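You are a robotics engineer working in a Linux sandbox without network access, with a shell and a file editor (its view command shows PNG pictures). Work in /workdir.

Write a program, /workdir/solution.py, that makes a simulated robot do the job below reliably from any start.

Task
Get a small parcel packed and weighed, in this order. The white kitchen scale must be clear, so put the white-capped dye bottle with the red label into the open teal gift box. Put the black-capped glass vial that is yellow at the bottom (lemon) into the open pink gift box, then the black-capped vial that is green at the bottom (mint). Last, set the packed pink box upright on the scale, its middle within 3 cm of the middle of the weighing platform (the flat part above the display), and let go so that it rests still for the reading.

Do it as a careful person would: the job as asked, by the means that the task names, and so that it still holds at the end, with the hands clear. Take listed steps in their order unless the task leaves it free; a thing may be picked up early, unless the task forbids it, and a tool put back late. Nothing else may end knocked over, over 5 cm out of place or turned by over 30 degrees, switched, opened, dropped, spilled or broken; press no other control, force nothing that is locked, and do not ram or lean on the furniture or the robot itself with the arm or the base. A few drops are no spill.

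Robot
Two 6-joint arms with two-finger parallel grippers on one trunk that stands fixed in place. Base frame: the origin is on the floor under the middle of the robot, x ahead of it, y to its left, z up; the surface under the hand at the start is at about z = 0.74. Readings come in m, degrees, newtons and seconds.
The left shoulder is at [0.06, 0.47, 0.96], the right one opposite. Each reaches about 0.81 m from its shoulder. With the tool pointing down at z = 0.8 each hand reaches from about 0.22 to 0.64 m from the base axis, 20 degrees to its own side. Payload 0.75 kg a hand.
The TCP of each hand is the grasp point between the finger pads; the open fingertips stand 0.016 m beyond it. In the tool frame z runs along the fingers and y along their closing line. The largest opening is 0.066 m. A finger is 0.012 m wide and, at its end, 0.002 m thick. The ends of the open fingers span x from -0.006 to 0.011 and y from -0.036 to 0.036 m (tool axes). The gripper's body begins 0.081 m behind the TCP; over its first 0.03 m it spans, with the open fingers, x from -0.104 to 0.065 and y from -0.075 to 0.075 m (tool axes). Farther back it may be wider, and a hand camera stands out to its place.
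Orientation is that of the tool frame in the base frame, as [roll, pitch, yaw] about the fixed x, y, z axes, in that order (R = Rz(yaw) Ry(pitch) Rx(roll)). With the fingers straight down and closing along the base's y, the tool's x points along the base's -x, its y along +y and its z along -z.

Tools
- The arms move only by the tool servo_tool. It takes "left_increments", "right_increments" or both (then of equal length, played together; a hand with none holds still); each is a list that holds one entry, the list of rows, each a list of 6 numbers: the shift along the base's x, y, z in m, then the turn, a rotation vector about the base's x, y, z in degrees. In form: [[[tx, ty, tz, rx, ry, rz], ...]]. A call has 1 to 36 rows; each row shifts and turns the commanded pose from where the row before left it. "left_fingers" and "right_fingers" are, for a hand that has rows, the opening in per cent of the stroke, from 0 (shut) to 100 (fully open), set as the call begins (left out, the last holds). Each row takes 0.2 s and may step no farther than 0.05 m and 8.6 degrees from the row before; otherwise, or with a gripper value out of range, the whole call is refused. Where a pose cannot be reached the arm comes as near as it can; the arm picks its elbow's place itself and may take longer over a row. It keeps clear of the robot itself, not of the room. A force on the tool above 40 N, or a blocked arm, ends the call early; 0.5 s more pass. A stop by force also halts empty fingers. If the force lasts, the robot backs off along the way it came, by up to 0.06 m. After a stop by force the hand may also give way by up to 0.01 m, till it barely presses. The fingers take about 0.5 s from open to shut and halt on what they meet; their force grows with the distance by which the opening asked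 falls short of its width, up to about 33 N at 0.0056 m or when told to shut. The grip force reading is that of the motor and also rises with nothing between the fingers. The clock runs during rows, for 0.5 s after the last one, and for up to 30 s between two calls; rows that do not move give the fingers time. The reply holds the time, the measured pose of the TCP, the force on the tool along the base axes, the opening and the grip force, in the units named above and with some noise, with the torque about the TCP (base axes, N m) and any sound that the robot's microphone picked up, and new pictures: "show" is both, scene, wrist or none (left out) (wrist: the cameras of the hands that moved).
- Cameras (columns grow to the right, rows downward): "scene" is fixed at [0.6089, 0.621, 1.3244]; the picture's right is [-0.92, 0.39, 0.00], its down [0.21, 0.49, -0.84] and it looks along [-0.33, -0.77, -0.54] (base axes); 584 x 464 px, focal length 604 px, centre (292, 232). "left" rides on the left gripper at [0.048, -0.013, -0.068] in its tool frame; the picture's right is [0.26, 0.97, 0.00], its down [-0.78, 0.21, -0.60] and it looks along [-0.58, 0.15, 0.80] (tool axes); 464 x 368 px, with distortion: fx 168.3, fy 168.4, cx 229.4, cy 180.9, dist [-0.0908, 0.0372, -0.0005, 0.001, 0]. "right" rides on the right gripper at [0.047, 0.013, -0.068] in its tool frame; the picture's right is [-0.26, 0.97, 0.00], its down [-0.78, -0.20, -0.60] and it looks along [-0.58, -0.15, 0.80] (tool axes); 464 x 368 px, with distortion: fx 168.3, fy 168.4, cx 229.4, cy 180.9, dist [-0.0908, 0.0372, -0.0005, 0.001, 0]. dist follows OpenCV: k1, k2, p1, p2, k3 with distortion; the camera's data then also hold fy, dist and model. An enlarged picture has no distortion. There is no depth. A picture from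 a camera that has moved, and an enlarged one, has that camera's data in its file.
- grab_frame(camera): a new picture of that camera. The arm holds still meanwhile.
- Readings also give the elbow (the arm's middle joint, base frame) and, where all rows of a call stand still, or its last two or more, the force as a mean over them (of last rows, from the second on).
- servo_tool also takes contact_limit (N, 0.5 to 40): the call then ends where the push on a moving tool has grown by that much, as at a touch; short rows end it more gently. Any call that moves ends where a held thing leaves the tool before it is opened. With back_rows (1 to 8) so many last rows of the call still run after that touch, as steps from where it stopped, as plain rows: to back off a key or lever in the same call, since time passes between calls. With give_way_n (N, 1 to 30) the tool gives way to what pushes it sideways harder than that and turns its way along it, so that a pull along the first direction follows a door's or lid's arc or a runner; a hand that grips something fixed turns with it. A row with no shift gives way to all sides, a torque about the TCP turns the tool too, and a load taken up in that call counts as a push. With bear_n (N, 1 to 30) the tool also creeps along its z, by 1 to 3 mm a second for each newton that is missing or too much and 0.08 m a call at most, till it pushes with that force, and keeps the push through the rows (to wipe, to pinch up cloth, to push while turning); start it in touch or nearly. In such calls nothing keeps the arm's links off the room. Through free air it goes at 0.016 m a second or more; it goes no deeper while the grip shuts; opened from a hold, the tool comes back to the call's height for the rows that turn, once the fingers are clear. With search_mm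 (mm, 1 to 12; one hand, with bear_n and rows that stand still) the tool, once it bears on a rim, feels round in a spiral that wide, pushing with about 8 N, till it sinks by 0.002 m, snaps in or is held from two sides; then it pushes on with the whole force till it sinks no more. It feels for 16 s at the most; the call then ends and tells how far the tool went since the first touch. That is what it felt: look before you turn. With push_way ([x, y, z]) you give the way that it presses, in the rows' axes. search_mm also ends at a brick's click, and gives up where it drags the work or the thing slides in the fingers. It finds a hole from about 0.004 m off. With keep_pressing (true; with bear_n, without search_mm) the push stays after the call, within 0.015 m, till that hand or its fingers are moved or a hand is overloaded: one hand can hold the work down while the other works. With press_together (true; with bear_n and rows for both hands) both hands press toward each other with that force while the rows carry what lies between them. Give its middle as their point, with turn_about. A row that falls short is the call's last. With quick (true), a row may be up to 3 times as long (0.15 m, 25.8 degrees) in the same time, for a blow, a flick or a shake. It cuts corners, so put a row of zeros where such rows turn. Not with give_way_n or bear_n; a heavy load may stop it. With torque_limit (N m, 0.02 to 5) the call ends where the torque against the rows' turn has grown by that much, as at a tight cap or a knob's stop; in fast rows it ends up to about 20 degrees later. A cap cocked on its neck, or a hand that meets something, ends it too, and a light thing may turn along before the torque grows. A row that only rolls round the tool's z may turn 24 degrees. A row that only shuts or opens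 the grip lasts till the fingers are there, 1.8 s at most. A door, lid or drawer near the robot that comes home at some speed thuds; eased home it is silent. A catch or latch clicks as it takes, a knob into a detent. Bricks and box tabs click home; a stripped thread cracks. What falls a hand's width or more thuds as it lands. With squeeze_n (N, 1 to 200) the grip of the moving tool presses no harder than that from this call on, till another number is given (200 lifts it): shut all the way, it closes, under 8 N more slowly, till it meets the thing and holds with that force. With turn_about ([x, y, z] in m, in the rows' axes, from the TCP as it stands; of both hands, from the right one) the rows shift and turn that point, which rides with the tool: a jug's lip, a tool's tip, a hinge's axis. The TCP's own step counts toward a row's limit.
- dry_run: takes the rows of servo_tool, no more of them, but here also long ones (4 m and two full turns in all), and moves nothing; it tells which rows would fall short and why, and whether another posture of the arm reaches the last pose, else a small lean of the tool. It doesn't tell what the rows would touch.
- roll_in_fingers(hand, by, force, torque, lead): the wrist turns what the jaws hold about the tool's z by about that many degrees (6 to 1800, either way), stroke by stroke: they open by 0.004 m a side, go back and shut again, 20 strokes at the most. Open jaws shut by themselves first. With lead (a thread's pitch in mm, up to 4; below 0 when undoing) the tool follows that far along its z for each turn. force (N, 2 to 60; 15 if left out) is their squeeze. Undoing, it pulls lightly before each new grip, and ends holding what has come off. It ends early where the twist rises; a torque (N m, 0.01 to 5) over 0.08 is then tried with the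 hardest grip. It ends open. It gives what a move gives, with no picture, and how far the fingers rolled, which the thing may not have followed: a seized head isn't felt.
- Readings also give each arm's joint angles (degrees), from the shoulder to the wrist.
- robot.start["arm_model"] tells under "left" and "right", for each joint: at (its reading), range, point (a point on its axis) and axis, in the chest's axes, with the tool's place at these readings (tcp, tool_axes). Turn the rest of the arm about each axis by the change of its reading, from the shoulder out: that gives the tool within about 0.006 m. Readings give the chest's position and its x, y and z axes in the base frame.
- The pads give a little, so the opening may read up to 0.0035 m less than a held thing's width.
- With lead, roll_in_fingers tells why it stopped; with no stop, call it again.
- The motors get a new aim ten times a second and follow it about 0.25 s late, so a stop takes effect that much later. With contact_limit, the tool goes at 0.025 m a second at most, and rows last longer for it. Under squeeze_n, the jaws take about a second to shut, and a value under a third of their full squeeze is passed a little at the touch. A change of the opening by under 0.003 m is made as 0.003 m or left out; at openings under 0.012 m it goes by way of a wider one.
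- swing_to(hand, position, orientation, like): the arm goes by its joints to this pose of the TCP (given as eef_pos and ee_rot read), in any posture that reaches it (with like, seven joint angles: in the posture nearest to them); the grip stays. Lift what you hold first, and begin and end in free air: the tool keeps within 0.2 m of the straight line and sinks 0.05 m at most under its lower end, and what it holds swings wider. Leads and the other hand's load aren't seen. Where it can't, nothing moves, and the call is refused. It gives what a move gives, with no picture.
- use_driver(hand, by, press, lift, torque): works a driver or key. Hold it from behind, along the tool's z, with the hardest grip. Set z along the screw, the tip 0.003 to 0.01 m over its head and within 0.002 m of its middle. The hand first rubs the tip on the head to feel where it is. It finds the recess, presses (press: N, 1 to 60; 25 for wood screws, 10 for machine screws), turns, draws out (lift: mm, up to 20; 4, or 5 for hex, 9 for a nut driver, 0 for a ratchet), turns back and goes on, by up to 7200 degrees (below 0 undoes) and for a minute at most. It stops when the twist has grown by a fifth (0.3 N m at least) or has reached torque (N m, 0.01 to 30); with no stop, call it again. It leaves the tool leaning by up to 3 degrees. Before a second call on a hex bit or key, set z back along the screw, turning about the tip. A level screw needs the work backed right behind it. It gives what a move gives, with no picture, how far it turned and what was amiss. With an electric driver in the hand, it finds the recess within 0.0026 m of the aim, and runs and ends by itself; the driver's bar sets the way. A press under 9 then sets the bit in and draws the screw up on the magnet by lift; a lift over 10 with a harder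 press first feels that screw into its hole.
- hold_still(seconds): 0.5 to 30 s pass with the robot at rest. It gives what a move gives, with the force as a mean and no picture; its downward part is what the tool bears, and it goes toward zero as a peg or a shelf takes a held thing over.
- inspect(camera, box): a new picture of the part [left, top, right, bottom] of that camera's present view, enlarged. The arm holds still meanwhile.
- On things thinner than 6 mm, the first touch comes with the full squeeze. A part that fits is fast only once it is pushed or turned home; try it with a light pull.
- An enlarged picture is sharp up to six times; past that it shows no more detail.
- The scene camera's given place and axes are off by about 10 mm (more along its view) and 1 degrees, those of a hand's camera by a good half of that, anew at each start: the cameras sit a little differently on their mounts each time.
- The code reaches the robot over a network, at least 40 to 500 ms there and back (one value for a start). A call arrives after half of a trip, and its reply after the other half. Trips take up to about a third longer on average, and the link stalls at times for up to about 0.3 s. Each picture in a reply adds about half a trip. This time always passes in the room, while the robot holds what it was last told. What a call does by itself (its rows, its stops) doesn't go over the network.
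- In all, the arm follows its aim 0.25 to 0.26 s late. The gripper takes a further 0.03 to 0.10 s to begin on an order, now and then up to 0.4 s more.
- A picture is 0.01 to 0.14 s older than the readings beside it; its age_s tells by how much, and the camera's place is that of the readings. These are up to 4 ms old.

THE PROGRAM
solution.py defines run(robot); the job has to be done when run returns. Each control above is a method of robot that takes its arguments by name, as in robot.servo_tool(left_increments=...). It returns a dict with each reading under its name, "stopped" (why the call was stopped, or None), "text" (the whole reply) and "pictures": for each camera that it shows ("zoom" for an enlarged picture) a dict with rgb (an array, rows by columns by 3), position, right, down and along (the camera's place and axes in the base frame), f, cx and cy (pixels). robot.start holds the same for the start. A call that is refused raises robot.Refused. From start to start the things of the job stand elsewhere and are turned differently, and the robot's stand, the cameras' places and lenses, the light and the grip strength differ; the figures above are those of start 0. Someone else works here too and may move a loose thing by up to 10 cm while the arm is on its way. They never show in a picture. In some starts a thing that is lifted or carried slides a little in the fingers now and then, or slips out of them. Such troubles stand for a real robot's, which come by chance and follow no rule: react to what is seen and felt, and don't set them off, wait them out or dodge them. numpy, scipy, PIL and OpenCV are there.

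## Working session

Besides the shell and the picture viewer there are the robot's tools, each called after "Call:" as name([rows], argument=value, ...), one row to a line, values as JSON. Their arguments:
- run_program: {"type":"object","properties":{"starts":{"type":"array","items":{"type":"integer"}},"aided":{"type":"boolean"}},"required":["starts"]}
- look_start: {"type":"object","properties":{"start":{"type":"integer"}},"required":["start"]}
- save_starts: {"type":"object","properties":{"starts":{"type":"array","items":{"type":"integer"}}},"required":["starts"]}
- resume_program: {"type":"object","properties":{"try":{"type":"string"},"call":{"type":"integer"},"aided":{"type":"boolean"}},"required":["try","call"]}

Start 0 reads:
t: 0.0
left_eef_pos: [0.2693, 0.1075, 1.0814]
left_ee_rot: [179.4, -0.3, 179.9]
left_ft_force: [-0.8, -0.2, 0.3]
left_torque: [0.07, 0.0, 0.0]
left_finger_gap: 0.0659
left_grasp_force: 0.0
left_joint angles: [60.0, 12.6, 0.0, 69.4, 0.0, 98.6, 59.9]
left_elbow: [0.122, 0.3632, 1.24]
right_eef_pos: [0.33, -0.1283, 1.0229]
right_ee_rot: [-179.5, -0.5, 180.0]
right_ft_force: [1.3, -0.1, 0.1]
right_torque: [0.03, 0.03, 0.01]
right_finger_gap: 0.0659
right_grasp_force: 0.1
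right_joint angles: [51.7, 15.7, 0.0, 76.3, 0.1, 88.8, 51.6]
right_elbow: [0.1462, -0.3611, 1.2328]
chest position: [-0.0001, -0.0001, 0.9599]
chest axes: [[1.0, 0.0, 0.0], [0.0, 1.0, 0.0], [0.0, 0.0, 1.0]]
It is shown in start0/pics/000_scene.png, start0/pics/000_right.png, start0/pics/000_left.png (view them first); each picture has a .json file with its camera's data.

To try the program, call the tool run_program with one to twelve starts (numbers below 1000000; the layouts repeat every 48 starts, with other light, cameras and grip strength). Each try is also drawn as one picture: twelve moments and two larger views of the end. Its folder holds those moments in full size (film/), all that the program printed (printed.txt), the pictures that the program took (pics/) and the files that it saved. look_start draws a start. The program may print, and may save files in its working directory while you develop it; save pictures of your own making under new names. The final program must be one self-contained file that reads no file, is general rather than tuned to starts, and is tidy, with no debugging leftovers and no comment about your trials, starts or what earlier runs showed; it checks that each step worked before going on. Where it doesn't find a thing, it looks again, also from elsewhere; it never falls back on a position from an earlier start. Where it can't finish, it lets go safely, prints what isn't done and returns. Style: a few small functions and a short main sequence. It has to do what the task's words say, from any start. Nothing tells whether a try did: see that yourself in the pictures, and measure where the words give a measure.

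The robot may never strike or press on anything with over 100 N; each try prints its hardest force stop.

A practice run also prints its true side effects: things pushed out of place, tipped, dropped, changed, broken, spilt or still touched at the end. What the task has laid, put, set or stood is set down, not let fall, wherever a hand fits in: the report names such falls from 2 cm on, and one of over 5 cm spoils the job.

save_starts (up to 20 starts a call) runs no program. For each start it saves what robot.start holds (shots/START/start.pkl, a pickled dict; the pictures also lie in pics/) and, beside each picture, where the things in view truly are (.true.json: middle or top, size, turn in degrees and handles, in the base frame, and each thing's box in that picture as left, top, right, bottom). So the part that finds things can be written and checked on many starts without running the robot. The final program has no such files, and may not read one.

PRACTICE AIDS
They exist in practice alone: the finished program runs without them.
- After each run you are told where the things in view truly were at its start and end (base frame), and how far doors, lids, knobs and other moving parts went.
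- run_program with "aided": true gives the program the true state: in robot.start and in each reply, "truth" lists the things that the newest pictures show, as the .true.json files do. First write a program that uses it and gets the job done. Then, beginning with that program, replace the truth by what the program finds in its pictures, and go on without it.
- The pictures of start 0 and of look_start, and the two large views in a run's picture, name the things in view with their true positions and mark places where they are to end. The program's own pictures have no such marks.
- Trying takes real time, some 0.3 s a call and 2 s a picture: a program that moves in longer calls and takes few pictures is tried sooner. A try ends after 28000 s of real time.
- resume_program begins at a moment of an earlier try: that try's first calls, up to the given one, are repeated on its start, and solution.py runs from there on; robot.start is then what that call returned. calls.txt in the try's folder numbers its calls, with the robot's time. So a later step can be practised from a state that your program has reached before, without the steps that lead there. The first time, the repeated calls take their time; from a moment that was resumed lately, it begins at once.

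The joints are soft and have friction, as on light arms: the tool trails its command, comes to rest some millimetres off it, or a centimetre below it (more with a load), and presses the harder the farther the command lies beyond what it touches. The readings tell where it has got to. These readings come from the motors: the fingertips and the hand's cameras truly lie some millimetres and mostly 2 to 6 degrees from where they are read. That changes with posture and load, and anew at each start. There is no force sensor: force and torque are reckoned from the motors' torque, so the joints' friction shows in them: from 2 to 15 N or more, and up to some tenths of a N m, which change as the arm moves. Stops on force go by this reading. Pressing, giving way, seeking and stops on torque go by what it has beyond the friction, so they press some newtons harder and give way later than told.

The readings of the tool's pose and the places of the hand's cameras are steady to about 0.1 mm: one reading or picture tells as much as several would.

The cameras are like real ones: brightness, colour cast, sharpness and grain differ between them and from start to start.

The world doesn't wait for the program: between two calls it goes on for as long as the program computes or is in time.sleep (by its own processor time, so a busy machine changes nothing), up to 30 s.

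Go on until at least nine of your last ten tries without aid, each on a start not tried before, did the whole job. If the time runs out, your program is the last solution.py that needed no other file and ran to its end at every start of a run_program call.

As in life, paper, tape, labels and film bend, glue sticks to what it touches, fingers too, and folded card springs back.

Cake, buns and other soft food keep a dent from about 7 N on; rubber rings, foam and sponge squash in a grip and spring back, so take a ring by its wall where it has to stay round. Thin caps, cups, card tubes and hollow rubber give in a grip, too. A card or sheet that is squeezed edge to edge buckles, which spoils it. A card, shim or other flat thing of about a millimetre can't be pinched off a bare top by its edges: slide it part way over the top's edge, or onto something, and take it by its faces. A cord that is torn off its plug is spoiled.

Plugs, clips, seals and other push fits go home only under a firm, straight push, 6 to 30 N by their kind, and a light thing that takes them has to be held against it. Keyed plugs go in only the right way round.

```bash
cd /workdir; ls -laR . | head -50; cat start0/pics/*.json; nproc; python3 -V
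```

```text
.:
total 16
drwxr-xr-x  4 agent agent 4096 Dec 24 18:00 .
drwxr-xr-x 22 root  root  4096 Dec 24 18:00 ..
drwxr-xr-x  2 agent agent 4096 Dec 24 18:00 pics
drwxr-xr-x  3 agent agent 4096 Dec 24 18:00 start0

./pics:
total 8
drwxr-xr-x 2 agent agent 4096 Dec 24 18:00 .
drwxr-xr-x 4 agent agent 4096 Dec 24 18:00 ..

./start0:
total 12
drwxr-xr-x 3 agent agent 4096 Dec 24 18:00 .
drwxr-xr-x 4 agent agent 4096 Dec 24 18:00 ..
drwxr-xr-x 2 agent agent 4096 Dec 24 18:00 pics

./start0/pics:
total 920
drwxr-xr-x 2 agent agent   4096 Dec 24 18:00 .
drwxr-xr-x 3 agent agent   4096 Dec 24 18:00 ..
-rw-r--r-- 1 agent agent    275 Jan  1  1970 000_left.json
-rw-r--r-- 1 agent agent 228225 Jan  1  1970 000_left.png
-rw-r--r-- 1 agent agent    274 Jan  1  1970 000_right.json
-rw-r--r-- 1 agent agent 267239 Jan  1  1970 000_right.png
-rw-r--r-- 1 agent agent    197 Jan  1  1970 000_scene.json
-rw-r--r-- 1 agent agent 419204 Jan  1  1970 000_scene.png
{"position": [0.2225, 0.0948, 1.1493], "right": [-0.2546, 0.967, 0.0125], "down": [0.7787, 0.1972, 0.5956], "along": [0.5735, 0.1614, -0.8032], "f": 168.3, "cx": 229.4, "cy": 180.9, "fy": 168.4, "dist": [-0.0908, 0.0372, -0.0005, 0.001, 0], "model": "radial", "age_s": 0.037}{"position": [0.2837, -0.1134, 1.0916], "right": [0.2556, 0.9668, -0.01], "down": [0.78, -0.2001, 0.5929], "along": [0.5712, -0.1594, -0.8052], "f": 168.3, "cx": 229.4, "cy": 180.9, "fy": 168.4, "dist": [-0.0908, 0.0372, -0.0005, 0.001, 0], "model": "radial", "age_s": 0.03}{"position": [0.6089, 0.621, 1.3244], "right": [-0.9194, 0.3934, 0.0], "down": [0.2118, 0.4949, -0.8428], "along": [-0.3315, -0.7748, -0.5383], "f": 604.3, "cx": 292.0, "cy": 232.0, "age_s": 0.077}2
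Python 3.13.15
```

View /workdir/start0/pics/000_scene.png

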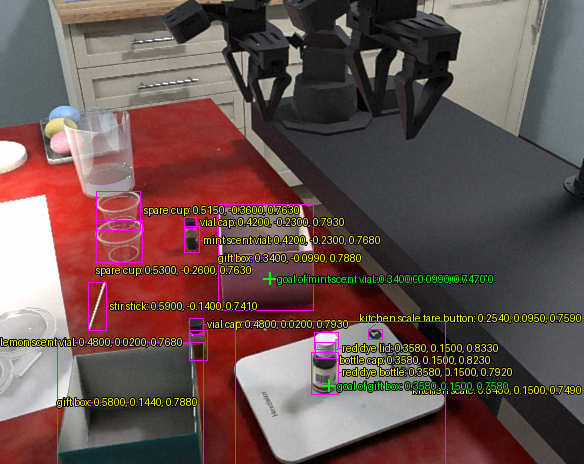

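View /workdir/start0/pics/000_right.png

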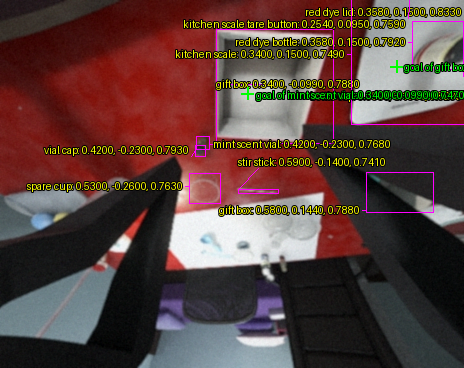

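View /workdir/start0/pics/000_left.png

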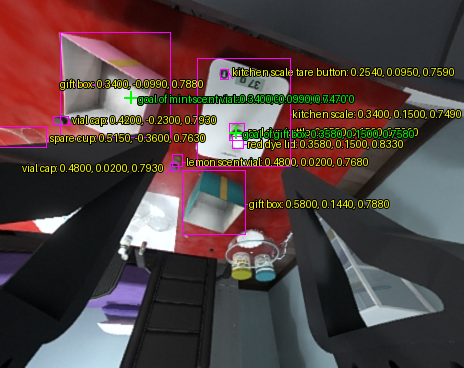

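Call:
save_starts(starts=[0,1,2,3,4,5,6,7,8,9,10,11,12,13,14,15,16,17,18,19])

```text
shots/0: start.pkl, pics/000_scene.true.json, pics/000_right.true.json, pics/000_left.true.json
shots/1: start.pkl, pics/000_scene.true.json, pics/000_right.true.json, pics/000_left.true.json
shots/2: start.pkl, pics/000_scene.true.json, pics/000_right.true.json, pics/000_left.true.json
shots/3: start.pkl, pics/000_scene.true.json, pics/000_right.true.json, pics/000_left.true.json
shots/4: start.pkl, pics/000_scene.true.json, pics/000_right.true.json, pics/000_left.true.json
shots/5: start.pkl, pics/000_scene.true.json, pics/000_right.true.json, pics/000_left.true.json
shots/6: start.pkl, pics/000_scene.true.json, pics/000_right.true.json, pics/000_left.true.json
shots/7: start.pkl, pics/000_scene.true.json, pics/000_right.true.json, pics/000_left.true.json
shots/8: start.pkl, pics/000_scene.true.json, pics/000_right.true.json, pics/000_left.true.json
shots/9: start.pkl, pics/000_scene.true.json, pics/000_right.true.json, pics/000_left.true.json
shots/10: start.pkl, pics/000_scene.true.json, pics/000_right.true.json, pics/000_left.true.json
shots/11: start.pkl, pics/000_scene.true.json, pics/000_right.true.json, pics/000_left.true.json
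shots/12: start.pkl, pics/000_scene.true.json, pics/000_right.true.json, pics/000_left.true.json
shots/13: start.pkl, pics/000_scene.true.json, pics/000_right.true.json, pics/000_left.true.json
shots/14: start.pkl, pics/000_scene.true.json, pics/000_right.true.json, pics/000_left.true.json
shots/15: start.pkl, pics/000_scene.true.json, pics/000_right.true.json, pics/000_left.true.json
shots/16: start.pkl, pics/000_scene.true.json, pics/000_right.true.json, pics/000_left.true.json
shots/17: start.pkl, pics/000_scene.true.json, pics/000_right.true.json, pics/000_left.true.json
shots/18: start.pkl, pics/000_scene.true.json, pics/000_right.true.json, pics/000_left.true.json
shots/19: start.pkl, pics/000_scene.true.json, pics/000_right.true.json, pics/000_left.true.json
```

Call:
save_starts(starts=[20,21,22,23,24,25,26,27,28,29,30,31,32,33,34,35,36,37,38,39])

```text
shots/20: start.pkl, pics/000_scene.true.json, pics/000_right.true.json, pics/000_left.true.json
shots/21: start.pkl, pics/000_scene.true.json, pics/000_right.true.json, pics/000_left.true.json
shots/22: start.pkl, pics/000_scene.true.json, pics/000_right.true.json, pics/000_left.true.json
shots/23: start.pkl, pics/000_scene.true.json, pics/000_right.true.json, pics/000_left.true.json
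shots/24: start.pkl, pics/000_scene.true.json, pics/000_right.true.json, pics/000_left.true.json
shots/25: start.pkl, pics/000_scene.true.json, pics/000_right.true.json, pics/000_left.true.json
shots/26: start.pkl, pics/000_scene.true.json, pics/000_right.true.json, pics/000_left.true.json
shots/27: start.pkl, pics/000_scene.true.json, pics/000_right.true.json, pics/000_left.true.json
shots/28: start.pkl, pics/000_scene.true.json, pics/000_right.true.json, pics/000_left.true.json
shots/29: start.pkl, pics/000_scene.true.json, pics/000_right.true.json, pics/000_left.true.json
shots/30: start.pkl, pics/000_scene.true.json, pics/000_right.true.json, pics/000_left.true.json
shots/31: start.pkl, pics/000_scene.true.json, pics/000_right.true.json, pics/000_left.true.json
shots/32: start.pkl, pics/000_scene.true.json, pics/000_right.true.json, pics/000_left.true.json
shots/33: start.pkl, pics/000_scene.true.json, pics/000_right.true.json, pics/000_left.true.json
shots/34: start.pkl, pics/000_scene.true.json, pics/000_right.true.json, pics/000_left.true.json
shots/35: start.pkl, pics/000_scene.true.json, pics/000_right.true.json, pics/000_left.true.json
shots/36: start.pkl, pics/000_scene.true.json, pics/000_right.true.json, pics/000_left.true.json
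shots/37: start.pkl, pics/000_scene.true.json, pics/000_right.true.json, pics/000_left.true.json
shots/38: start.pkl, pics/000_scene.true.json, pics/000_right.true.json, pics/000_left.true.json
shots/39: start.pkl, pics/000_scene.true.json, pics/000_right.true.json, pics/000_left.true.json
```

```bash
cd /workdir; ls -R shots/0; cat shots/0/pics/000_scene.true.json; python3 -c "
import pickle
d=pickle.load(open('shots/0/start.pkl','rb'))
for k,v in d.items():
    if k=='pictures':
        for c,p in v.items(): print(c,{a:(b if a!='rgb' else b.shape) for a,b in p.items()})
    else: print(k,repr(v))
"; pip list 2>/dev/null
```

```text
shots/0:
pics
start.pkl

shots/0/pics:
000_left.json
000_left.png
000_left.true.json
000_right.json
000_right.png
000_right.true.json
000_scene.json
000_scene.png
000_scene.true.json
{"time_s": 0.0, "things": [{"name": "red dye bottle", "centre": [0.358, 0.15, 0.792], "size": [0.031, 0.031, 0.068], "yaw": -90.0, "tilt": 0, "foot_top_z": [0.758, 0.826], "box": [311, 352, 338, 394]}, {"name": "gift box", "centre": [0.58, 0.144, 0.788], "size": [0.131, 0.131, 0.097], "yaw": -103.0, "tilt": 0, "foot_top_z": [0.74, 0.837], "box": [57, 342, 203, 464]}, {"name": "lemon scent vial", "centre": [0.48, 0.02, 0.768], "size": [0.021, 0.021, 0.056], "yaw": -90.0, "tilt": 0, "foot_top_z": [0.74, 0.795], "box": [189, 330, 207, 360]}, {"name": "gift box", "centre": [0.34, -0.099, 0.788], "size": [0.131, 0.131, 0.097], "yaw": 73.0, "tilt": 0, "foot_top_z": [0.74, 0.837], "box": [218, 204, 313, 310]}, {"name": "mint scent vial", "centre": [0.42, -0.23, 0.768], "size": [0.021, 0.021, 0.056], "yaw": -90.0, "tilt": 0, "foot_top_z": [0.74, 0.795], "box": [184, 226, 199, 252]}, {"name": "kitchen scale pan", "top": [0.358, 0.15, 0.758], "size": [0.146, 0.14], "yaw":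 -90.0}, {"name": "vial cap", "centre": [0.42, -0.23, 0.793], "size": [0.018, 0.018, 0.012], "yaw": -90.0, "tilt": 0, "foot_top_z": [0.786, 0.799], "box": [184, 217, 196, 228]}, {"name": "red dye lid", "centre": [0.358, 0.15, 0.833], "handles": [[0.345, 0.15, 0.834]], "moves": "turns", "axis": [0.0, 1.0, 0.0], "pivot": [0.37, 0.15, 0.83], "now": -0.0, "shut_open": [0.0, 165.0], "box": [314, 332, 338, 349]}, {"name": "bottle cap", "centre": [0.358, 0.15, 0.823], "size": [0.023, 0.023, 0.014], "yaw": -90.0, "tilt": 0, "foot_top_z": [0.816, 0.83], "box": [315, 342, 335, 358]}, {"name": "vial cap", "centre": [0.48, 0.02, 0.793], "size": [0.018, 0.018, 0.012], "yaw": -90.0, "tilt": 0, "foot_top_z": [0.786, 0.799], "box": [189, 318, 203, 334]}, {"name": "kitchen scale tare button", "centre": [0.254, 0.095, 0.759], "handles": [[0.254, 0.095, 0.761]], "moves": "slides", "axis": [0.0, 0.0, -1.0], "now": -0.0, "shut_open": [0.0, 0.002], "box": [368, 329, 382, 339]}, {"name": "kitchen scale", "centre": [0.34, 0.15, 0.749], "size": [0.17, 0.22, 0.018], "yaw": -90.0, "tilt": 0, "foot_top_z": [0.74, 0.758], "box": [235, 321, 445, 464]}, {"name": "spare cup", "centre": [0.53, -0.26, 0.763], "size": [0.069, 0.069, 0.047], "yaw": -90.0, "tilt": 0, "foot_top_z": [0.74, 0.787], "box": [96, 220, 142, 262]}, {"name": "stir stick", "centre": [0.59, -0.14, 0.741], "size": [0.11, 0.002, 0.002], "yaw": 70.0, "tilt": 0, "foot_top_z": [0.74, 0.742], "box": [88, 282, 106, 330]}, {"name": "spare cup", "centre": [0.515, -0.36, 0.763], "size": [0.069, 0.069, 0.047], "yaw": -90.0, "tilt": 0, "foot_top_z": [0.74, 0.787], "box": [96, 191, 140, 230]}]}stopped None
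text 't: 0.0\nleft_eef_pos: [0.2693, 0.1075, 1.0814]\nleft_ee_rot: [179.4, -0.3, 179.9]\nleft_ft_force: [-0.8, -0.2, 0.3]\nleft_torque: [0.07, 0.0, 0.0]\nleft_finger_gap: 0.0659\nleft_grasp_force: 0.0\nleft_joint angles: [60.0, 12.6, 0.0, 69.4, 0.0, 98.6, 59.9]\nleft_elbow: [0.122, 0.3632, 1.24]\nright_eef_pos: [0.33, -0.1283, 1.0229]\nright_ee_rot: [-179.5, -0.5, 180.0]\nright_ft_force: [1.3, -0.1, 0.1]\nright_torque: [0.03, 0.03, 0.01]\nright_finger_gap: 0.0659\nright_grasp_force: 0.1\nright_joint angles: [51.7, 15.7, 0.0, 76.3, 0.1, 88.8, 51.6]\nright_elbow: [0.1462, -0.3611, 1.2328]\nchest position: [-0.0001, -0.0001, 0.9599]\nchest axes: [[1.0, 0.0, 0.0], [0.0, 1.0, 0.0], [0.0, 0.0, 1.0]]'
t 0.0
left_eef_pos [0.2693, 0.1075, 1.0814]
left_ee_rot [179.4, -0.3, 179.9]
left_ft_force [-0.8, -0.2, 0.3]
left_torque [0.07, 0.0, 0.0]
left_finger_gap 0.0659
left_grasp_force 0.0
left_joint angles [60.0, 12.6, 0.0, 69.4, 0.0, 98.6, 59.9]
left_elbow [0.122, 0.3632, 1.24]
right_eef_pos [0.33, -0.1283, 1.0229]
right_ee_rot [-179.5, -0.5, 180.0]
right_ft_force [1.3, -0.1, 0.1]
right_torque [0.03, 0.03, 0.01]
right_finger_gap 0.0659
right_grasp_force 0.1
right_joint angles [51.7, 15.7, 0.0, 76.3, 0.1, 88.8, 51.6]
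right_elbow [0.1462, -0.3611, 1.2328]
chest position [-0.0001, -0.0001, 0.9599]
chest axes [[1.0, 0.0, 0.0], [0.0, 1.0, 0.0], [0.0, 0.0, 1.0]]
scene {'position': array([0.6089, 0.621 , 1.3244]), 'right': array([-0.9194,  0.3934,  0.    ]), 'down': array([ 0.2118,  0.4949, -0.8428]), 'along': array([-0.3315, -0.7748, -0.5383]), 'f': 604.3, 'cx': 292.0, 'cy': 232.0, 'age_s': 0.077, 'rgb': (464, 584, 3)}
right {'position': array([ 0.2837, -0.1134,  1.0916]), 'right': array([ 0.2556,  0.9668, -0.01  ]), 'down': array([ 0.78  , -0.2001,  0.5929]), 'along': array([ 0.5712, -0.1594, -0.8052]), 'f': 168.3, 'cx': 229.4, 'cy': 180.9, 'fy': 168.4, 'dist': array([-0.0908,  0.0372, -0.0005,  0.001 ,  0.    ]), 'model': 'radial', 'age_s': 0.03, 'rgb': (368, 464, 3)}
left {'position': array([0.2225, 0.0948, 1.1493]), 'right': array([-0.2546,  0.967 ,  0.0125]), 'down': array([0.7787, 0.1972, 0.5956]), 'along': array([ 0.5735,  0.1614, -0.8032]), 'f': 168.3, 'cx': 229.4, 'cy': 180.9, 'fy': 168.4, 'dist': array([-0.0908,  0.0372, -0.0005,  0.001 ,  0.    ]), 'model': 'radial', 'age_s': 0.037, 'rgb': (368, 464, 3)}
arm_model {'left': {'at': [59.99, 12.63, 0.0, 69.45, 0.02, 98.63, 59.87], 'range': [[-175.0, 175.0], [-104.0, 70.0], [0.0, 0.0], [2.0, 178.0], [-175.0, 175.0], [-105.0, 126.0], [-175.0, 175.0]], 'point': [[0.06, 0.47, -0.0481], [0.06, 0.47, 0.0], [0.06, 0.47, 0.0], [0.1219, 0.3629, 0.2797], [0.2209, 0.1914, 0.3073], [0.2705, 0.1056, 0.3211], [0.2698, 0.1067, 0.2164]], 'axis': [[0.0, 0.0, -1.0], [0.8659, 0.5002, 0.0], [0.0, 0.0, 0.0], [0.8659, 0.5002, 0.0], [-0.4954, 0.8577, -0.1379], [0.866, 0.5001, -0.0003], [0.0064, -0.0105, 0.9999]], 'slides': [False, False, False, False, False, False, False], 'tcp': [0.2693, 0.1077, 0.1214], 'tool_axes': [[-1.0, 0.0013, 0.0056], [0.0014, 0.9999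, 0.0105], [-0.0056, 0.0105, -0.9999]]}, 'right': {'at': [51.66, 15.67, 0.0, 76.28, 0.08, 88.79, 51.59], 'range': [[-175.0, 175.0], [-104.0, 70.0], [0.0, 0.0], [2.0, 178.0], [-175.0, 175.0], [-105.0, 126.0], [-175.0, 175.0]], 'point': [[0.06, -0.47, -0.0481], [0.06, -0.47, 0.0], [0.06, -0.47, 0.0], [0.1458, -0.3615, 0.2728], [0.2698, -0.2047, 0.2659], [0.3318, -0.1263, 0.2625], [0.3308, -0.1273, 0.1578]], 'axis': [[0.0, 0.0, 1.0], [-0.7844, 0.6203, 0.0], [0.0, 0.0, 0.0], [-0.7844, 0.6203, 0.0], [0.6199, 0.7839, -0.0342], [-0.7844, 0.6203, 0.0014], [-0.0092, -0.0094, -0.9999]], 'slides': [False, False, False, False, False, False, False], 'tcp': [0.33, -0.1282, 0.0628], 'tool_axes': [[-1.0, -0.0005, 0.0084], [-0.0006, 1.0, -0.0094], [-0.0084, -0.0094, -0.9999]]}}
```

Call:
save_starts(starts=[40,41,42,43,44,45,46,47])

```text
shots/40: start.pkl, pics/000_scene.true.json, pics/000_right.true.json, pics/000_left.true.json
shots/41: start.pkl, pics/000_scene.true.json, pics/000_right.true.json, pics/000_left.true.json
shots/42: start.pkl, pics/000_scene.true.json, pics/000_right.true.json, pics/000_left.true.json
shots/43: start.pkl, pics/000_scene.true.json, pics/000_right.true.json, pics/000_left.true.json
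shots/44: start.pkl, pics/000_scene.true.json, pics/000_right.true.json, pics/000_left.true.json
shots/45: start.pkl, pics/000_scene.true.json, pics/000_right.true.json, pics/000_left.true.json
shots/46: start.pkl, pics/000_scene.true.json, pics/000_right.true.json, pics/000_left.true.json
shots/47: start.pkl, pics/000_scene.true.json, pics/000_right.true.json, pics/000_left.true.json
```

```bash
cd /workdir; cat > tab.py <<'E'
import pickle,json,numpy as np,sys,os
for s in range(48):
    if not os.path.exists(f'shots/{s}'): continue
    d=pickle.load(open(f'shots/{s}/start.pkl','rb'))
    th={}
    for c in ['scene','left','right']:
        for t in json.load(open(f'shots/{s}/pics/000_{c}.true.json'))['things']:
            p=t.get('centre',t.get('top'))
            th[(t['name'],tuple(p))]=t
    out=[]
    for (n,p),t in sorted(th.items()):
        if n in('red dye bottle','gift box','lemon scent vial','mint scent vial','kitchen scale pan'):
            out.append(f"{n[:4]} {p[0]:.3f},{p[1]:+.3f} y{t['yaw']:.0f}"+(f" s{t['size'][0]},{t['size'][-1]}" if s<4 else ''))
    print(s,' | '.join(out))
    if s<100: print('    ',sorted(set(n for n,p in th)-{'red dye bottle','gift box','lemon scent vial','mint scent vial','kitchen scale pan','vial cap','red dye lid','bottle cap','kitchen scale tare button','kitchen scale'}),d['pictures']['scene']['position'],d['pictures']['scene']['f'],d['left_eef_pos'],d['right_eef_pos'])
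E
python3 tab.py; python3 -c "
import numpy,scipy,cv2,PIL;print(numpy.__version__,scipy.__version__,cv2.__version__,PIL.__version__)
try:
  import torch;print(torch.__version__)
except Exception as e: print(e)
try:
  import matplotlib;print('mpl')
except Exception as e: print(e)
"; which gcc g++ cc; free -g
```

```text
0 gift 0.340,-0.099 y73 s0.131,0.097 | gift 0.580,+0.144 y-103 s0.131,0.097 | kitc 0.358,+0.150 y-90 s0.146,0.14 | lemo 0.480,+0.020 y-90 s0.021,0.056 | mint 0.420,-0.230 y-90 s0.021,0.056 | red  0.358,+0.150 y-90 s0.031,0.068
     ['spare cup', 'stir stick'] [0.6089 0.621  1.3244] 604.3 [0.2693, 0.1075, 1.0814] [0.33, -0.1283, 1.0229]
1 gift 0.331,-0.120 y-96 s0.131,0.097 | gift 0.561,+0.242 y-14 s0.131,0.097 | kitc 0.358,+0.150 y-90 s0.146,0.14 | lemo 0.480,+0.020 y-90 s0.021,0.056 | mint 0.420,-0.230 y-90 s0.021,0.056 | red  0.358,+0.150 y-90 s0.031,0.068
     ['spare cup', 'stir stick'] [0.8405 0.8934 1.5373] 637.4 [0.3242, 0.1427, 1.0227] [0.334, -0.1176, 1.0222]
2 gift 0.292,-0.126 y102 s0.131,0.097 | gift 0.538,+0.247 y1 s0.131,0.097 | kitc 0.358,+0.150 y-90 s0.146,0.14 | lemo 0.480,+0.020 y-90 s0.021,0.056 | mint 0.420,-0.230 y-90 s0.021,0.056 | red  0.358,+0.150 y-90 s0.031,0.068
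     ['spare cup', 'stir stick'] [ 0.9015 -0.1469  1.487 ] 543.5 [0.3211, 0.1499, 1.0231] [0.3374, -0.1074, 1.0225]
3 gift 0.329,-0.024 y-8 s0.131,0.097 | gift 0.550,+0.212 y-15 s0.131,0.097 | kitc 0.358,+0.150 y-90 s0.146,0.14 | lemo 0.480,+0.020 y-90 s0.021,0.056 | mint 0.420,-0.230 y-90 s0.021,0.056 | red  0.358,+0.150 y-90 s0.031,0.068
     ['spare cup', 'stir stick'] [ 0.6653 -0.4872  1.4688] 535.1 [0.3013, 0.1868, 1.0965] [0.3376, -0.1058, 1.0221]
4 gift 0.353,-0.114 y31 | gift 0.573,+0.248 y65 | kitc 0.358,+0.150 y-90 | lemo 0.480,+0.020 y-90 | mint 0.420,-0.230 y-90 | red  0.358,+0.150 y-90
     ['spare cup', 'stir stick'] [ 0.7276 -0.5746  1.3428] 545.0 [0.3175, 0.1573, 1.0612] [0.3428, -0.0879, 1.0217]
5 gift 0.364,-0.092 y48 | gift 0.573,+0.238 y72 | kitc 0.358,+0.150 y-90 | lemo 0.480,+0.020 y-90 | mint 0.420,-0.230 y-90 | red  0.358,+0.150 y-90
     ['spare cup', 'stir stick'] [ 1.2077 -0.5023  1.5538] 637.4 [0.4095, 0.2668, 1.0522] [0.337, -0.1076, 1.0219]
6 gift 0.386,+0.005 y-149 | gift 0.609,+0.218 y0 | kitc 0.408,+0.200 y-90 | lemo 0.530,+0.070 y-90 | mint 0.470,-0.180 y-90 | red  0.408,+0.200 y-90
     [] [ 0.5921 -0.5395  1.4608] 540.3 [0.3006, 0.1876, 1.1143] [0.2823, -0.0668, 1.0708]
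7 gift 0.281,-0.133 y95 | gift 0.493,+0.174 y3 | kitc 0.308,+0.150 y-90 | lemo 0.430,+0.020 y-90 | mint 0.370,-0.230 y-90 | red  0.308,+0.150 y-90
     ['spare cup'] [ 0.6945 -0.2808  1.5557] 551.7 [0.2672, 0.1118, 1.0947] [0.2695, -0.1083, 1.0919]
8 gift 0.309,-0.076 y113 | gift 0.519,+0.247 y-38 | kitc 0.308,+0.150 y-90 | lemo 0.430,+0.020 y-90 | mint 0.370,-0.230 y-90 | red  0.308,+0.150 y-90
     ['mould lid', 'spare cup', 'stir stick'] [ 0.6666 -0.495   1.4721] 527.5 [0.3534, 0.2242, 1.0814] [0.3288, -0.1313, 1.0228]
9 gift 0.344,-0.058 y141 | gift 0.636,+0.146 y1 | kitc 0.358,+0.150 y-90 | lemo 0.480,+0.020 y-90 | mint 0.420,-0.230 y-90 | red  0.358,+0.150 y-90
     ['spare cup', 'stir stick'] [ 0.4512 -0.6498  1.4171] 535.2 [0.3699, 0.1965, 1.0233] [0.3208, -0.1497, 1.0523]
10 gift 0.371,-0.052 y96 | gift 0.681,+0.149 y173 | kitc 0.358,+0.150 y-90 | lemo 0.480,+0.020 y-90 | mint 0.420,-0.230 y-90 | red  0.358,+0.150 y-90
     ['spare cup', 'stir stick'] [0.738  0.5598 1.4248] 556.0 [0.3306, 0.1259, 1.0223] [0.3364, -0.1101, 1.0231]
11 gift 0.371,-0.110 y-71 | gift 0.626,+0.156 y56 | kitc 0.408,+0.100 y-90 | lemo 0.530,-0.030 y-90 | mint 0.470,-0.280 y-90 | red  0.408,+0.100 y-90
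     ['spare cup', 'stir stick'] [ 0.4119 -0.6437  1.4278] 480.0 [0.2761, 0.0897, 1.0634] [0.3177, -0.157, 1.0235]
12 gift 0.331,-0.041 y137 | gift 0.637,+0.189 y-83 | kitc 0.358,+0.200 y-90 | lemo 0.480,+0.070 y-90 | mint 0.420,-0.180 y-90 | red  0.358,+0.200 y-90
     ['spare cup'] [ 0.8755 -0.3973  1.4251] 528.2 [0.2999, 0.1903, 1.13] [0.2747, -0.0924, 1.0892]
13 gift 0.311,-0.058 y134 | gift 0.546,+0.195 y-107 | kitc 0.358,+0.150 y-90 | lemo 0.480,+0.020 y-90 | mint 0.420,-0.230 y-90 | red  0.358,+0.150 y-90
     ['spare cup'] [ 0.7663 -0.2492  1.5585] 530.9 [0.3699, 0.197, 1.0235] [0.3316, -0.1242, 1.0544]
14 gift 0.312,-0.077 y8 | gift 0.560,+0.241 y128 | kitc 0.358,+0.150 y-90 | lemo 0.480,+0.020 y-90 | mint 0.420,-0.230 y-90 | red  0.358,+0.150 y-90
     ['spare cup'] [ 0.3023 -0.6496  1.3484] 482.9 [0.3746, 0.1872, 1.0229] [0.2748, -0.0923, 1.0791]
15 gift 0.382,-0.048 y122 | gift 0.610,+0.274 y60 | kitc 0.408,+0.150 y-90 | lemo 0.530,+0.020 y-90 | mint 0.470,-0.230 y-90 | red  0.408,+0.150 y-90
     [] [0.8452 0.5297 1.458 ] 553.3 [0.2641, 0.1196, 1.0902] [0.2782, -0.0805, 1.0493]
16 gift 0.400,-0.112 y-2 | gift 0.583,+0.135 y92 | kitc 0.408,+0.150 y-90 | lemo 0.530,+0.020 y-90 | mint 0.470,-0.230 y-90 | red  0.408,+0.150 y-90
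     ['spare cup', 'stir stick'] [ 0.686  -0.3417  1.5718] 554.8 [0.3717, 0.1911, 1.0227] [0.3323, -0.1221, 1.0223]
17 gift 0.352,+0.010 y-22 | gift 0.575,+0.273 y-100 | kitc 0.358,+0.200 y-90 | lemo 0.480,+0.070 y-90 | mint 0.420,-0.180 y-90 | red  0.358,+0.200 y-90
     ['spare cup', 'stir stick'] [0.7339 0.6229 1.8979] 637.4 [0.3689, 0.2987, 1.0696] [0.3407, -0.0946, 1.0217]
18 gift 0.391,-0.135 y-95 | gift 0.562,+0.203 y122 | kitc 0.358,+0.150 y-90 | lemo 0.480,+0.020 y-90 | mint 0.420,-0.230 y-90 | red  0.358,+0.150 y-90
     ['spare cup'] [ 0.7496 -0.5915  1.8378] 637.4 [0.3263, 0.137, 1.0228] [0.2667, -0.1146, 1.0736]
19 gift 0.381,-0.088 y164 | gift 0.618,+0.167 y177 | kitc 0.408,+0.100 y-90 | lemo 0.530,-0.030 y-90 | mint 0.470,-0.280 y-90 | red  0.408,+0.100 y-90
     ['spare cup', 'stir stick'] [ 0.7268 -0.5629  1.4433] 534.5 [0.3202, 0.1522, 1.0239] [0.3205, -0.1504, 1.0494]
20 gift 0.394,-0.086 y162 | gift 0.536,+0.219 y94 | kitc 0.358,+0.150 y-90 | lemo 0.480,+0.020 y-90 | mint 0.420,-0.230 y-90 | red  0.358,+0.150 y-90
     ['spare cup', 'stir stick'] [0.496  0.913  1.6276] 637.4 [0.3187, 0.1559, 1.0232] [0.343, -0.0881, 1.0216]
21 gift 0.274,-0.121 y-101 | gift 0.549,+0.199 y107 | kitc 0.358,+0.100 y-90 | lemo 0.480,-0.030 y-90 | mint 0.420,-0.280 y-90 | red  0.358,+0.100 y-90
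     ['mould lid', 'spare cup', 'stir stick'] [0.8011 0.3835 1.4764] 527.3 [0.3258, 0.1397, 1.023] [0.3723, -0.1904, 1.0232]
22 gift 0.303,-0.028 y-7 | gift 0.600,+0.296 y-1 | kitc 0.358,+0.200 y-90 | lemo 0.480,+0.070 y-90 | mint 0.420,-0.180 y-90 | red  0.358,+0.200 y-90
     ['spare cup', 'stir stick'] [ 0.6597 -0.3931  1.5809] 506.3 [0.2877, 0.2068, 1.1291] [0.2838, -0.0597, 1.0517]
23 gift 0.303,-0.121 y-109 | gift 0.603,+0.142 y-88 | kitc 0.358,+0.150 y-90 | lemo 0.480,+0.020 y-90 | mint 0.420,-0.230 y-90 | red  0.358,+0.150 y-90
     ['spare cup'] [ 0.7822 -0.5452  1.3537] 557.2 [0.2628, 0.124, 1.0734] [0.2649, -0.1182, 1.077]
24 gift 0.374,-0.163 y-15 | gift 0.535,+0.185 y-178 | kitc 0.358,+0.100 y-90 | lemo 0.480,-0.030 y-90 | mint 0.420,-0.280 y-90 | red  0.358,+0.100 y-90
     ['spare cup', 'stir stick'] [ 0.5471 -0.4831  1.5537] 485.2 [0.2701, 0.1069, 1.0791] [0.3212, -0.1498, 1.023]
25 gift 0.350,-0.065 y159 | gift 0.588,+0.243 y85 | kitc 0.358,+0.150 y-90 | lemo 0.480,+0.020 y-90 | mint 0.420,-0.230 y-90 | red  0.358,+0.150 y-90
     ['spare cup'] [0.773  0.4654 1.5018] 538.4 [0.3685, 0.1973, 1.0231] [0.2828, -0.0625, 1.0761]
26 gift 0.355,-0.115 y-158 | gift 0.570,+0.243 y-60 | kitc 0.358,+0.150 y-90 | lemo 0.480,+0.020 y-90 | mint 0.420,-0.230 y-90 | red  0.358,+0.150 y-90
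     ['spare cup', 'stir stick'] [0.3539 0.7236 1.3862] 606.6 [0.2712, 0.1039, 1.0664] [0.341, -0.0949, 1.0221]
27 gift 0.315,-0.049 y101 | gift 0.556,+0.189 y-33 | kitc 0.358,+0.150 y-90 | lemo 0.480,+0.020 y-90 | mint 0.420,-0.230 y-90 | red  0.358,+0.150 y-90
     ['spare cup', 'stir stick'] [ 0.5745 -0.4267  1.5564] 543.5 [0.3051, 0.1801, 1.0934] [0.3298, -0.1265, 1.0229]
28 gift 0.323,-0.129 y-74 | gift 0.608,+0.200 y104 | kitc 0.408,+0.150 y-90 | lemo 0.530,+0.020 y-90 | mint 0.470,-0.230 y-90 | red  0.408,+0.150 y-90
     [] [ 0.7014 -0.4366  1.5231] 539.8 [0.3204, 0.1515, 1.0231] [0.2765, -0.0863, 1.089]
29 gift 0.278,-0.095 y91 | gift 0.563,+0.156 y-161 | kitc 0.358,+0.150 y-90 | lemo 0.480,+0.020 y-90 | mint 0.420,-0.230 y-90 | red  0.358,+0.150 y-90
     ['spare cup'] [ 0.743  -0.2642  1.5721] 550.8 [0.4067, 0.2309, 1.0231] [0.2708, -0.1043, 1.0676]
30 gift 0.340,-0.081 y53 | gift 0.556,+0.206 y-62 | kitc 0.358,+0.150 y-90 | lemo 0.480,+0.020 y-90 | mint 0.420,-0.230 y-90 | red  0.358,+0.150 y-90
     ['spare cup', 'stir stick'] [ 0.7386 -0.5011  1.4053] 538.9 [0.3722, 0.1917, 1.0237] [0.3308, -0.126, 1.0229]
31 gift 0.321,-0.061 y-10 | gift 0.588,+0.191 y-94 | kitc 0.358,+0.200 y-90 | lemo 0.480,+0.070 y-90 | mint 0.420,-0.180 y-90 | red  0.358,+0.200 y-90
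     ['spare cup', 'stir stick'] [0.4441 0.6413 1.4364] 557.4 [0.3199, 0.1534, 1.0679] [0.283, -0.0637, 1.0616]
32 gift 0.314,-0.105 y-60 | gift 0.555,+0.188 y70 | kitc 0.358,+0.150 y-90 | lemo 0.480,+0.020 y-90 | mint 0.420,-0.230 y-90 | red  0.358,+0.150 y-90
     ['spare cup'] [0.6938 0.4252 1.5197] 519.7 [0.3189, 0.1549, 1.023] [0.2636, -0.1201, 1.0867]
33 gift 0.269,-0.122 y-148 | gift 0.556,+0.169 y-77 | kitc 0.358,+0.150 y-90 | lemo 0.480,+0.020 y-90 | mint 0.420,-0.230 y-90 | red  0.358,+0.150 y-90
     ['lamp head', 'measuring jug', 'spare cup'] [ 0.7598 -0.5831  1.5267] 597.3 [0.2635, 0.1216, 1.0721] [0.3961, -0.4699, 1.0665]
34 gift 0.287,-0.109 y-104 | gift 0.576,+0.162 y133 | kitc 0.358,+0.100 y-90 | lemo 0.480,-0.030 y-90 | mint 0.420,-0.280 y-90 | red  0.358,+0.100 y-90
     ['spare cup', 'stir stick'] [ 0.6144 -0.6351  1.376 ] 514.5 [0.3217, 0.1492, 1.0515] [0.3189, -0.1536, 1.0233]
35 gift 0.282,-0.099 y121 | gift 0.530,+0.147 y171 | kitc 0.308,+0.150 y-90 | lemo 0.430,+0.020 y-90 | mint 0.370,-0.230 y-90 | red  0.308,+0.150 y-90
     ['glass mixing bowl', 'spare cup', 'stir stick'] [ 0.4555 -0.5769  1.4605] 531.1 [0.4032, 0.2251, 1.0225] [0.3236, -0.1435, 1.0616]
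36 gift 0.332,-0.017 y-91 | gift 0.675,+0.143 y-89 | kitc 0.358,+0.150 y-90 | lemo 0.480,+0.020 y-90 | mint 0.420,-0.230 y-90 | red  0.358,+0.150 y-90
     ['spare cup', 'stir stick'] [0.9573 0.3246 1.4462] 513.8 [0.3217, 0.1478, 1.0228] [0.3435, -0.0863, 1.0222]
37 gift 0.269,-0.086 y32 | gift 0.533,+0.172 y93 | kitc 0.358,+0.150 y-90 | lemo 0.480,+0.020 y-90 | mint 0.420,-0.230 y-90 | red  0.358,+0.150 y-90
     ['lamp head', 'measuring jug', 'spare cup'] [0.8924 0.2943 1.4321] 564.8 [0.2695, 0.1071, 1.0786] [0.396, -0.4696, 1.0759]
38 gift 0.343,-0.169 y164 | gift 0.612,+0.153 y11 | kitc 0.408,+0.100 y-90 | lemo 0.530,-0.030 y-90 | mint 0.470,-0.280 y-90 | red  0.408,+0.100 y-90
     ['spare cup'] [0.9512 0.3832 1.3315] 590.7 [0.2789, 0.0777, 1.0598] [0.3104, -0.1709, 1.0589]
39 gift 0.295,-0.056 y-18 | gift 0.499,+0.149 y-11 | kitc 0.308,+0.150 y-90 | lemo 0.430,+0.020 y-90 | mint 0.370,-0.230 y-90 | red  0.308,+0.150 y-90
     ['mould lid', 'spare cup', 'stir stick'] [ 0.6267 -0.545   1.3955] 554.7 [0.3649, 0.2053, 1.0479] [0.3357, -0.1131, 1.0222]
40 gift 0.317,-0.128 y-168 | gift 0.514,+0.251 y-51 | kitc 0.308,+0.150 y-90 | lemo 0.430,+0.020 y-90 | mint 0.370,-0.230 y-90 | red  0.308,+0.150 y-90
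     ['spare cup', 'stir stick'] [ 0.6484 -0.3134  1.6121] 505.5 [0.3098, 0.1717, 1.0674] [0.2639, -0.1216, 1.0708]
41 gift 0.272,-0.106 y-105 | gift 0.594,+0.109 y80 | kitc 0.358,+0.100 y-90 | lemo 0.480,-0.030 y-90 | mint 0.420,-0.280 y-90 | red  0.358,+0.100 y-90
     ['spare cup', 'stir stick'] [0.8919 0.7151 1.6135] 637.4 [0.3267, 0.1377, 1.0231] [0.3197, -0.1525, 1.0232]
42 gift 0.321,-0.025 y92 | gift 0.546,+0.213 y169 | kitc 0.358,+0.150 y-90 | lemo 0.480,+0.020 y-90 | mint 0.420,-0.230 y-90 | red  0.358,+0.150 y-90
     ['spare cup', 'stir stick'] [ 0.9165 -0.1227  1.4814] 571.7 [0.3128, 0.1674, 1.0857] [0.3411, -0.0953, 1.0218]
43 gift 0.346,-0.074 y-89 | gift 0.536,+0.252 y-13 | kitc 0.308,+0.200 y-90 | lemo 0.430,+0.070 y-90 | mint 0.370,-0.180 y-90 | red  0.308,+0.200 y-90
     ['spare cup', 'stir stick'] [ 0.6062 -0.3284  1.6054] 507.5 [0.2917, 0.201, 1.1007] [0.2833, -0.0621, 1.0613]
44 gift 0.395,-0.167 y-66 | gift 0.627,+0.128 y76 | kitc 0.408,+0.100 y-90 | lemo 0.530,-0.030 y-90 | mint 0.470,-0.280 y-90 | red  0.408,+0.100 y-90
     [] [0.6753 0.5098 1.4365] 553.0 [0.3412, 0.0976, 1.0221] [0.2669, -0.114, 1.0897]
45 gift 0.345,-0.132 y-84 | gift 0.618,+0.106 y125 | kitc 0.408,+0.100 y-90 | lemo 0.530,-0.030 y-90 | mint 0.470,-0.280 y-90 | red  0.408,+0.100 y-90
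     ['spare cup'] [ 0.9617 -0.3182  1.4211] 609.7 [0.3339, 0.1193, 1.023] [0.321, -0.1495, 1.0237]
46 gift 0.291,-0.113 y46 | gift 0.521,+0.107 y169 | kitc 0.308,+0.100 y-90 | lemo 0.430,-0.030 y-90 | mint 0.370,-0.280 y-90 | red  0.308,+0.100 y-90
     ['mould lid', 'spare cup', 'stir stick'] [0.982  0.6212 1.5522] 637.4 [0.3301, 0.1291, 1.0436] [0.3175, -0.1558, 1.0234]
47 gift 0.280,-0.102 y-110 | gift 0.565,+0.183 y153 | kitc 0.358,+0.150 y-90 | lemo 0.480,+0.020 y-90 | mint 0.420,-0.230 y-90 | red  0.358,+0.150 y-90
     ['spare cup'] [0.3828 0.6942 1.3462] 588.0 [0.3147, 0.1633, 1.1085] [0.266, -0.1155, 1.0672]
2.3.5 1.16.1 4.12.0 12.3.0
No module named 'torch'
No module named 'matplotlib'
               total        used        free      shared  buff/cache   available
Mem:               3           0           3           0           0           3
Swap:              0           0           0which: no gcc in (/usr/local/sbin:/usr/local/bin:/usr/sbin:/usr/bin:/sbin:/bin)
which: no g++ in (/usr/local/sbin:/usr/local/bin:/usr/sbin:/usr/bin:/sbin:/bin)
which: no cc in (/usr/local/sbin:/usr/local/bin:/usr/sbin:/usr/bin:/sbin:/bin)
```

```bash
cd /workdir; mkdir -p v; cat > mont.py <<'E'
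import pickle,numpy as np,cv2,sys
def mont(ims,cols,path):
    h=max(i.shape[0] for i in ims); w=max(i.shape[1] for i in ims)
    rows=(len(ims)+cols-1)//cols
    M=np.zeros((rows*h,cols*w,3),np.uint8)
    for k,i in enumerate(ims):
        M[k//cols*h:k//cols*h+i.shape[0],k%cols*w:k%cols*w+i.shape[1]]=i
    cv2.imwrite(path,M[...,::-1])
if __name__=='__main__':
    for g in range(4):
        ims=[]
        for s in range(g*12,g*12+12):
            d=pickle.load(open(f'shots/{s}/start.pkl','rb'))
            im=d['pictures']['scene']['rgb'].copy()
            cv2.putText(im,str(s),(5,25),0,0.9,(255,255,0),2)
            ims.append(im)
        mont(ims,3,f'v/scene{g}.png')
E
python3 mont.py
```

```text
(no output)
```

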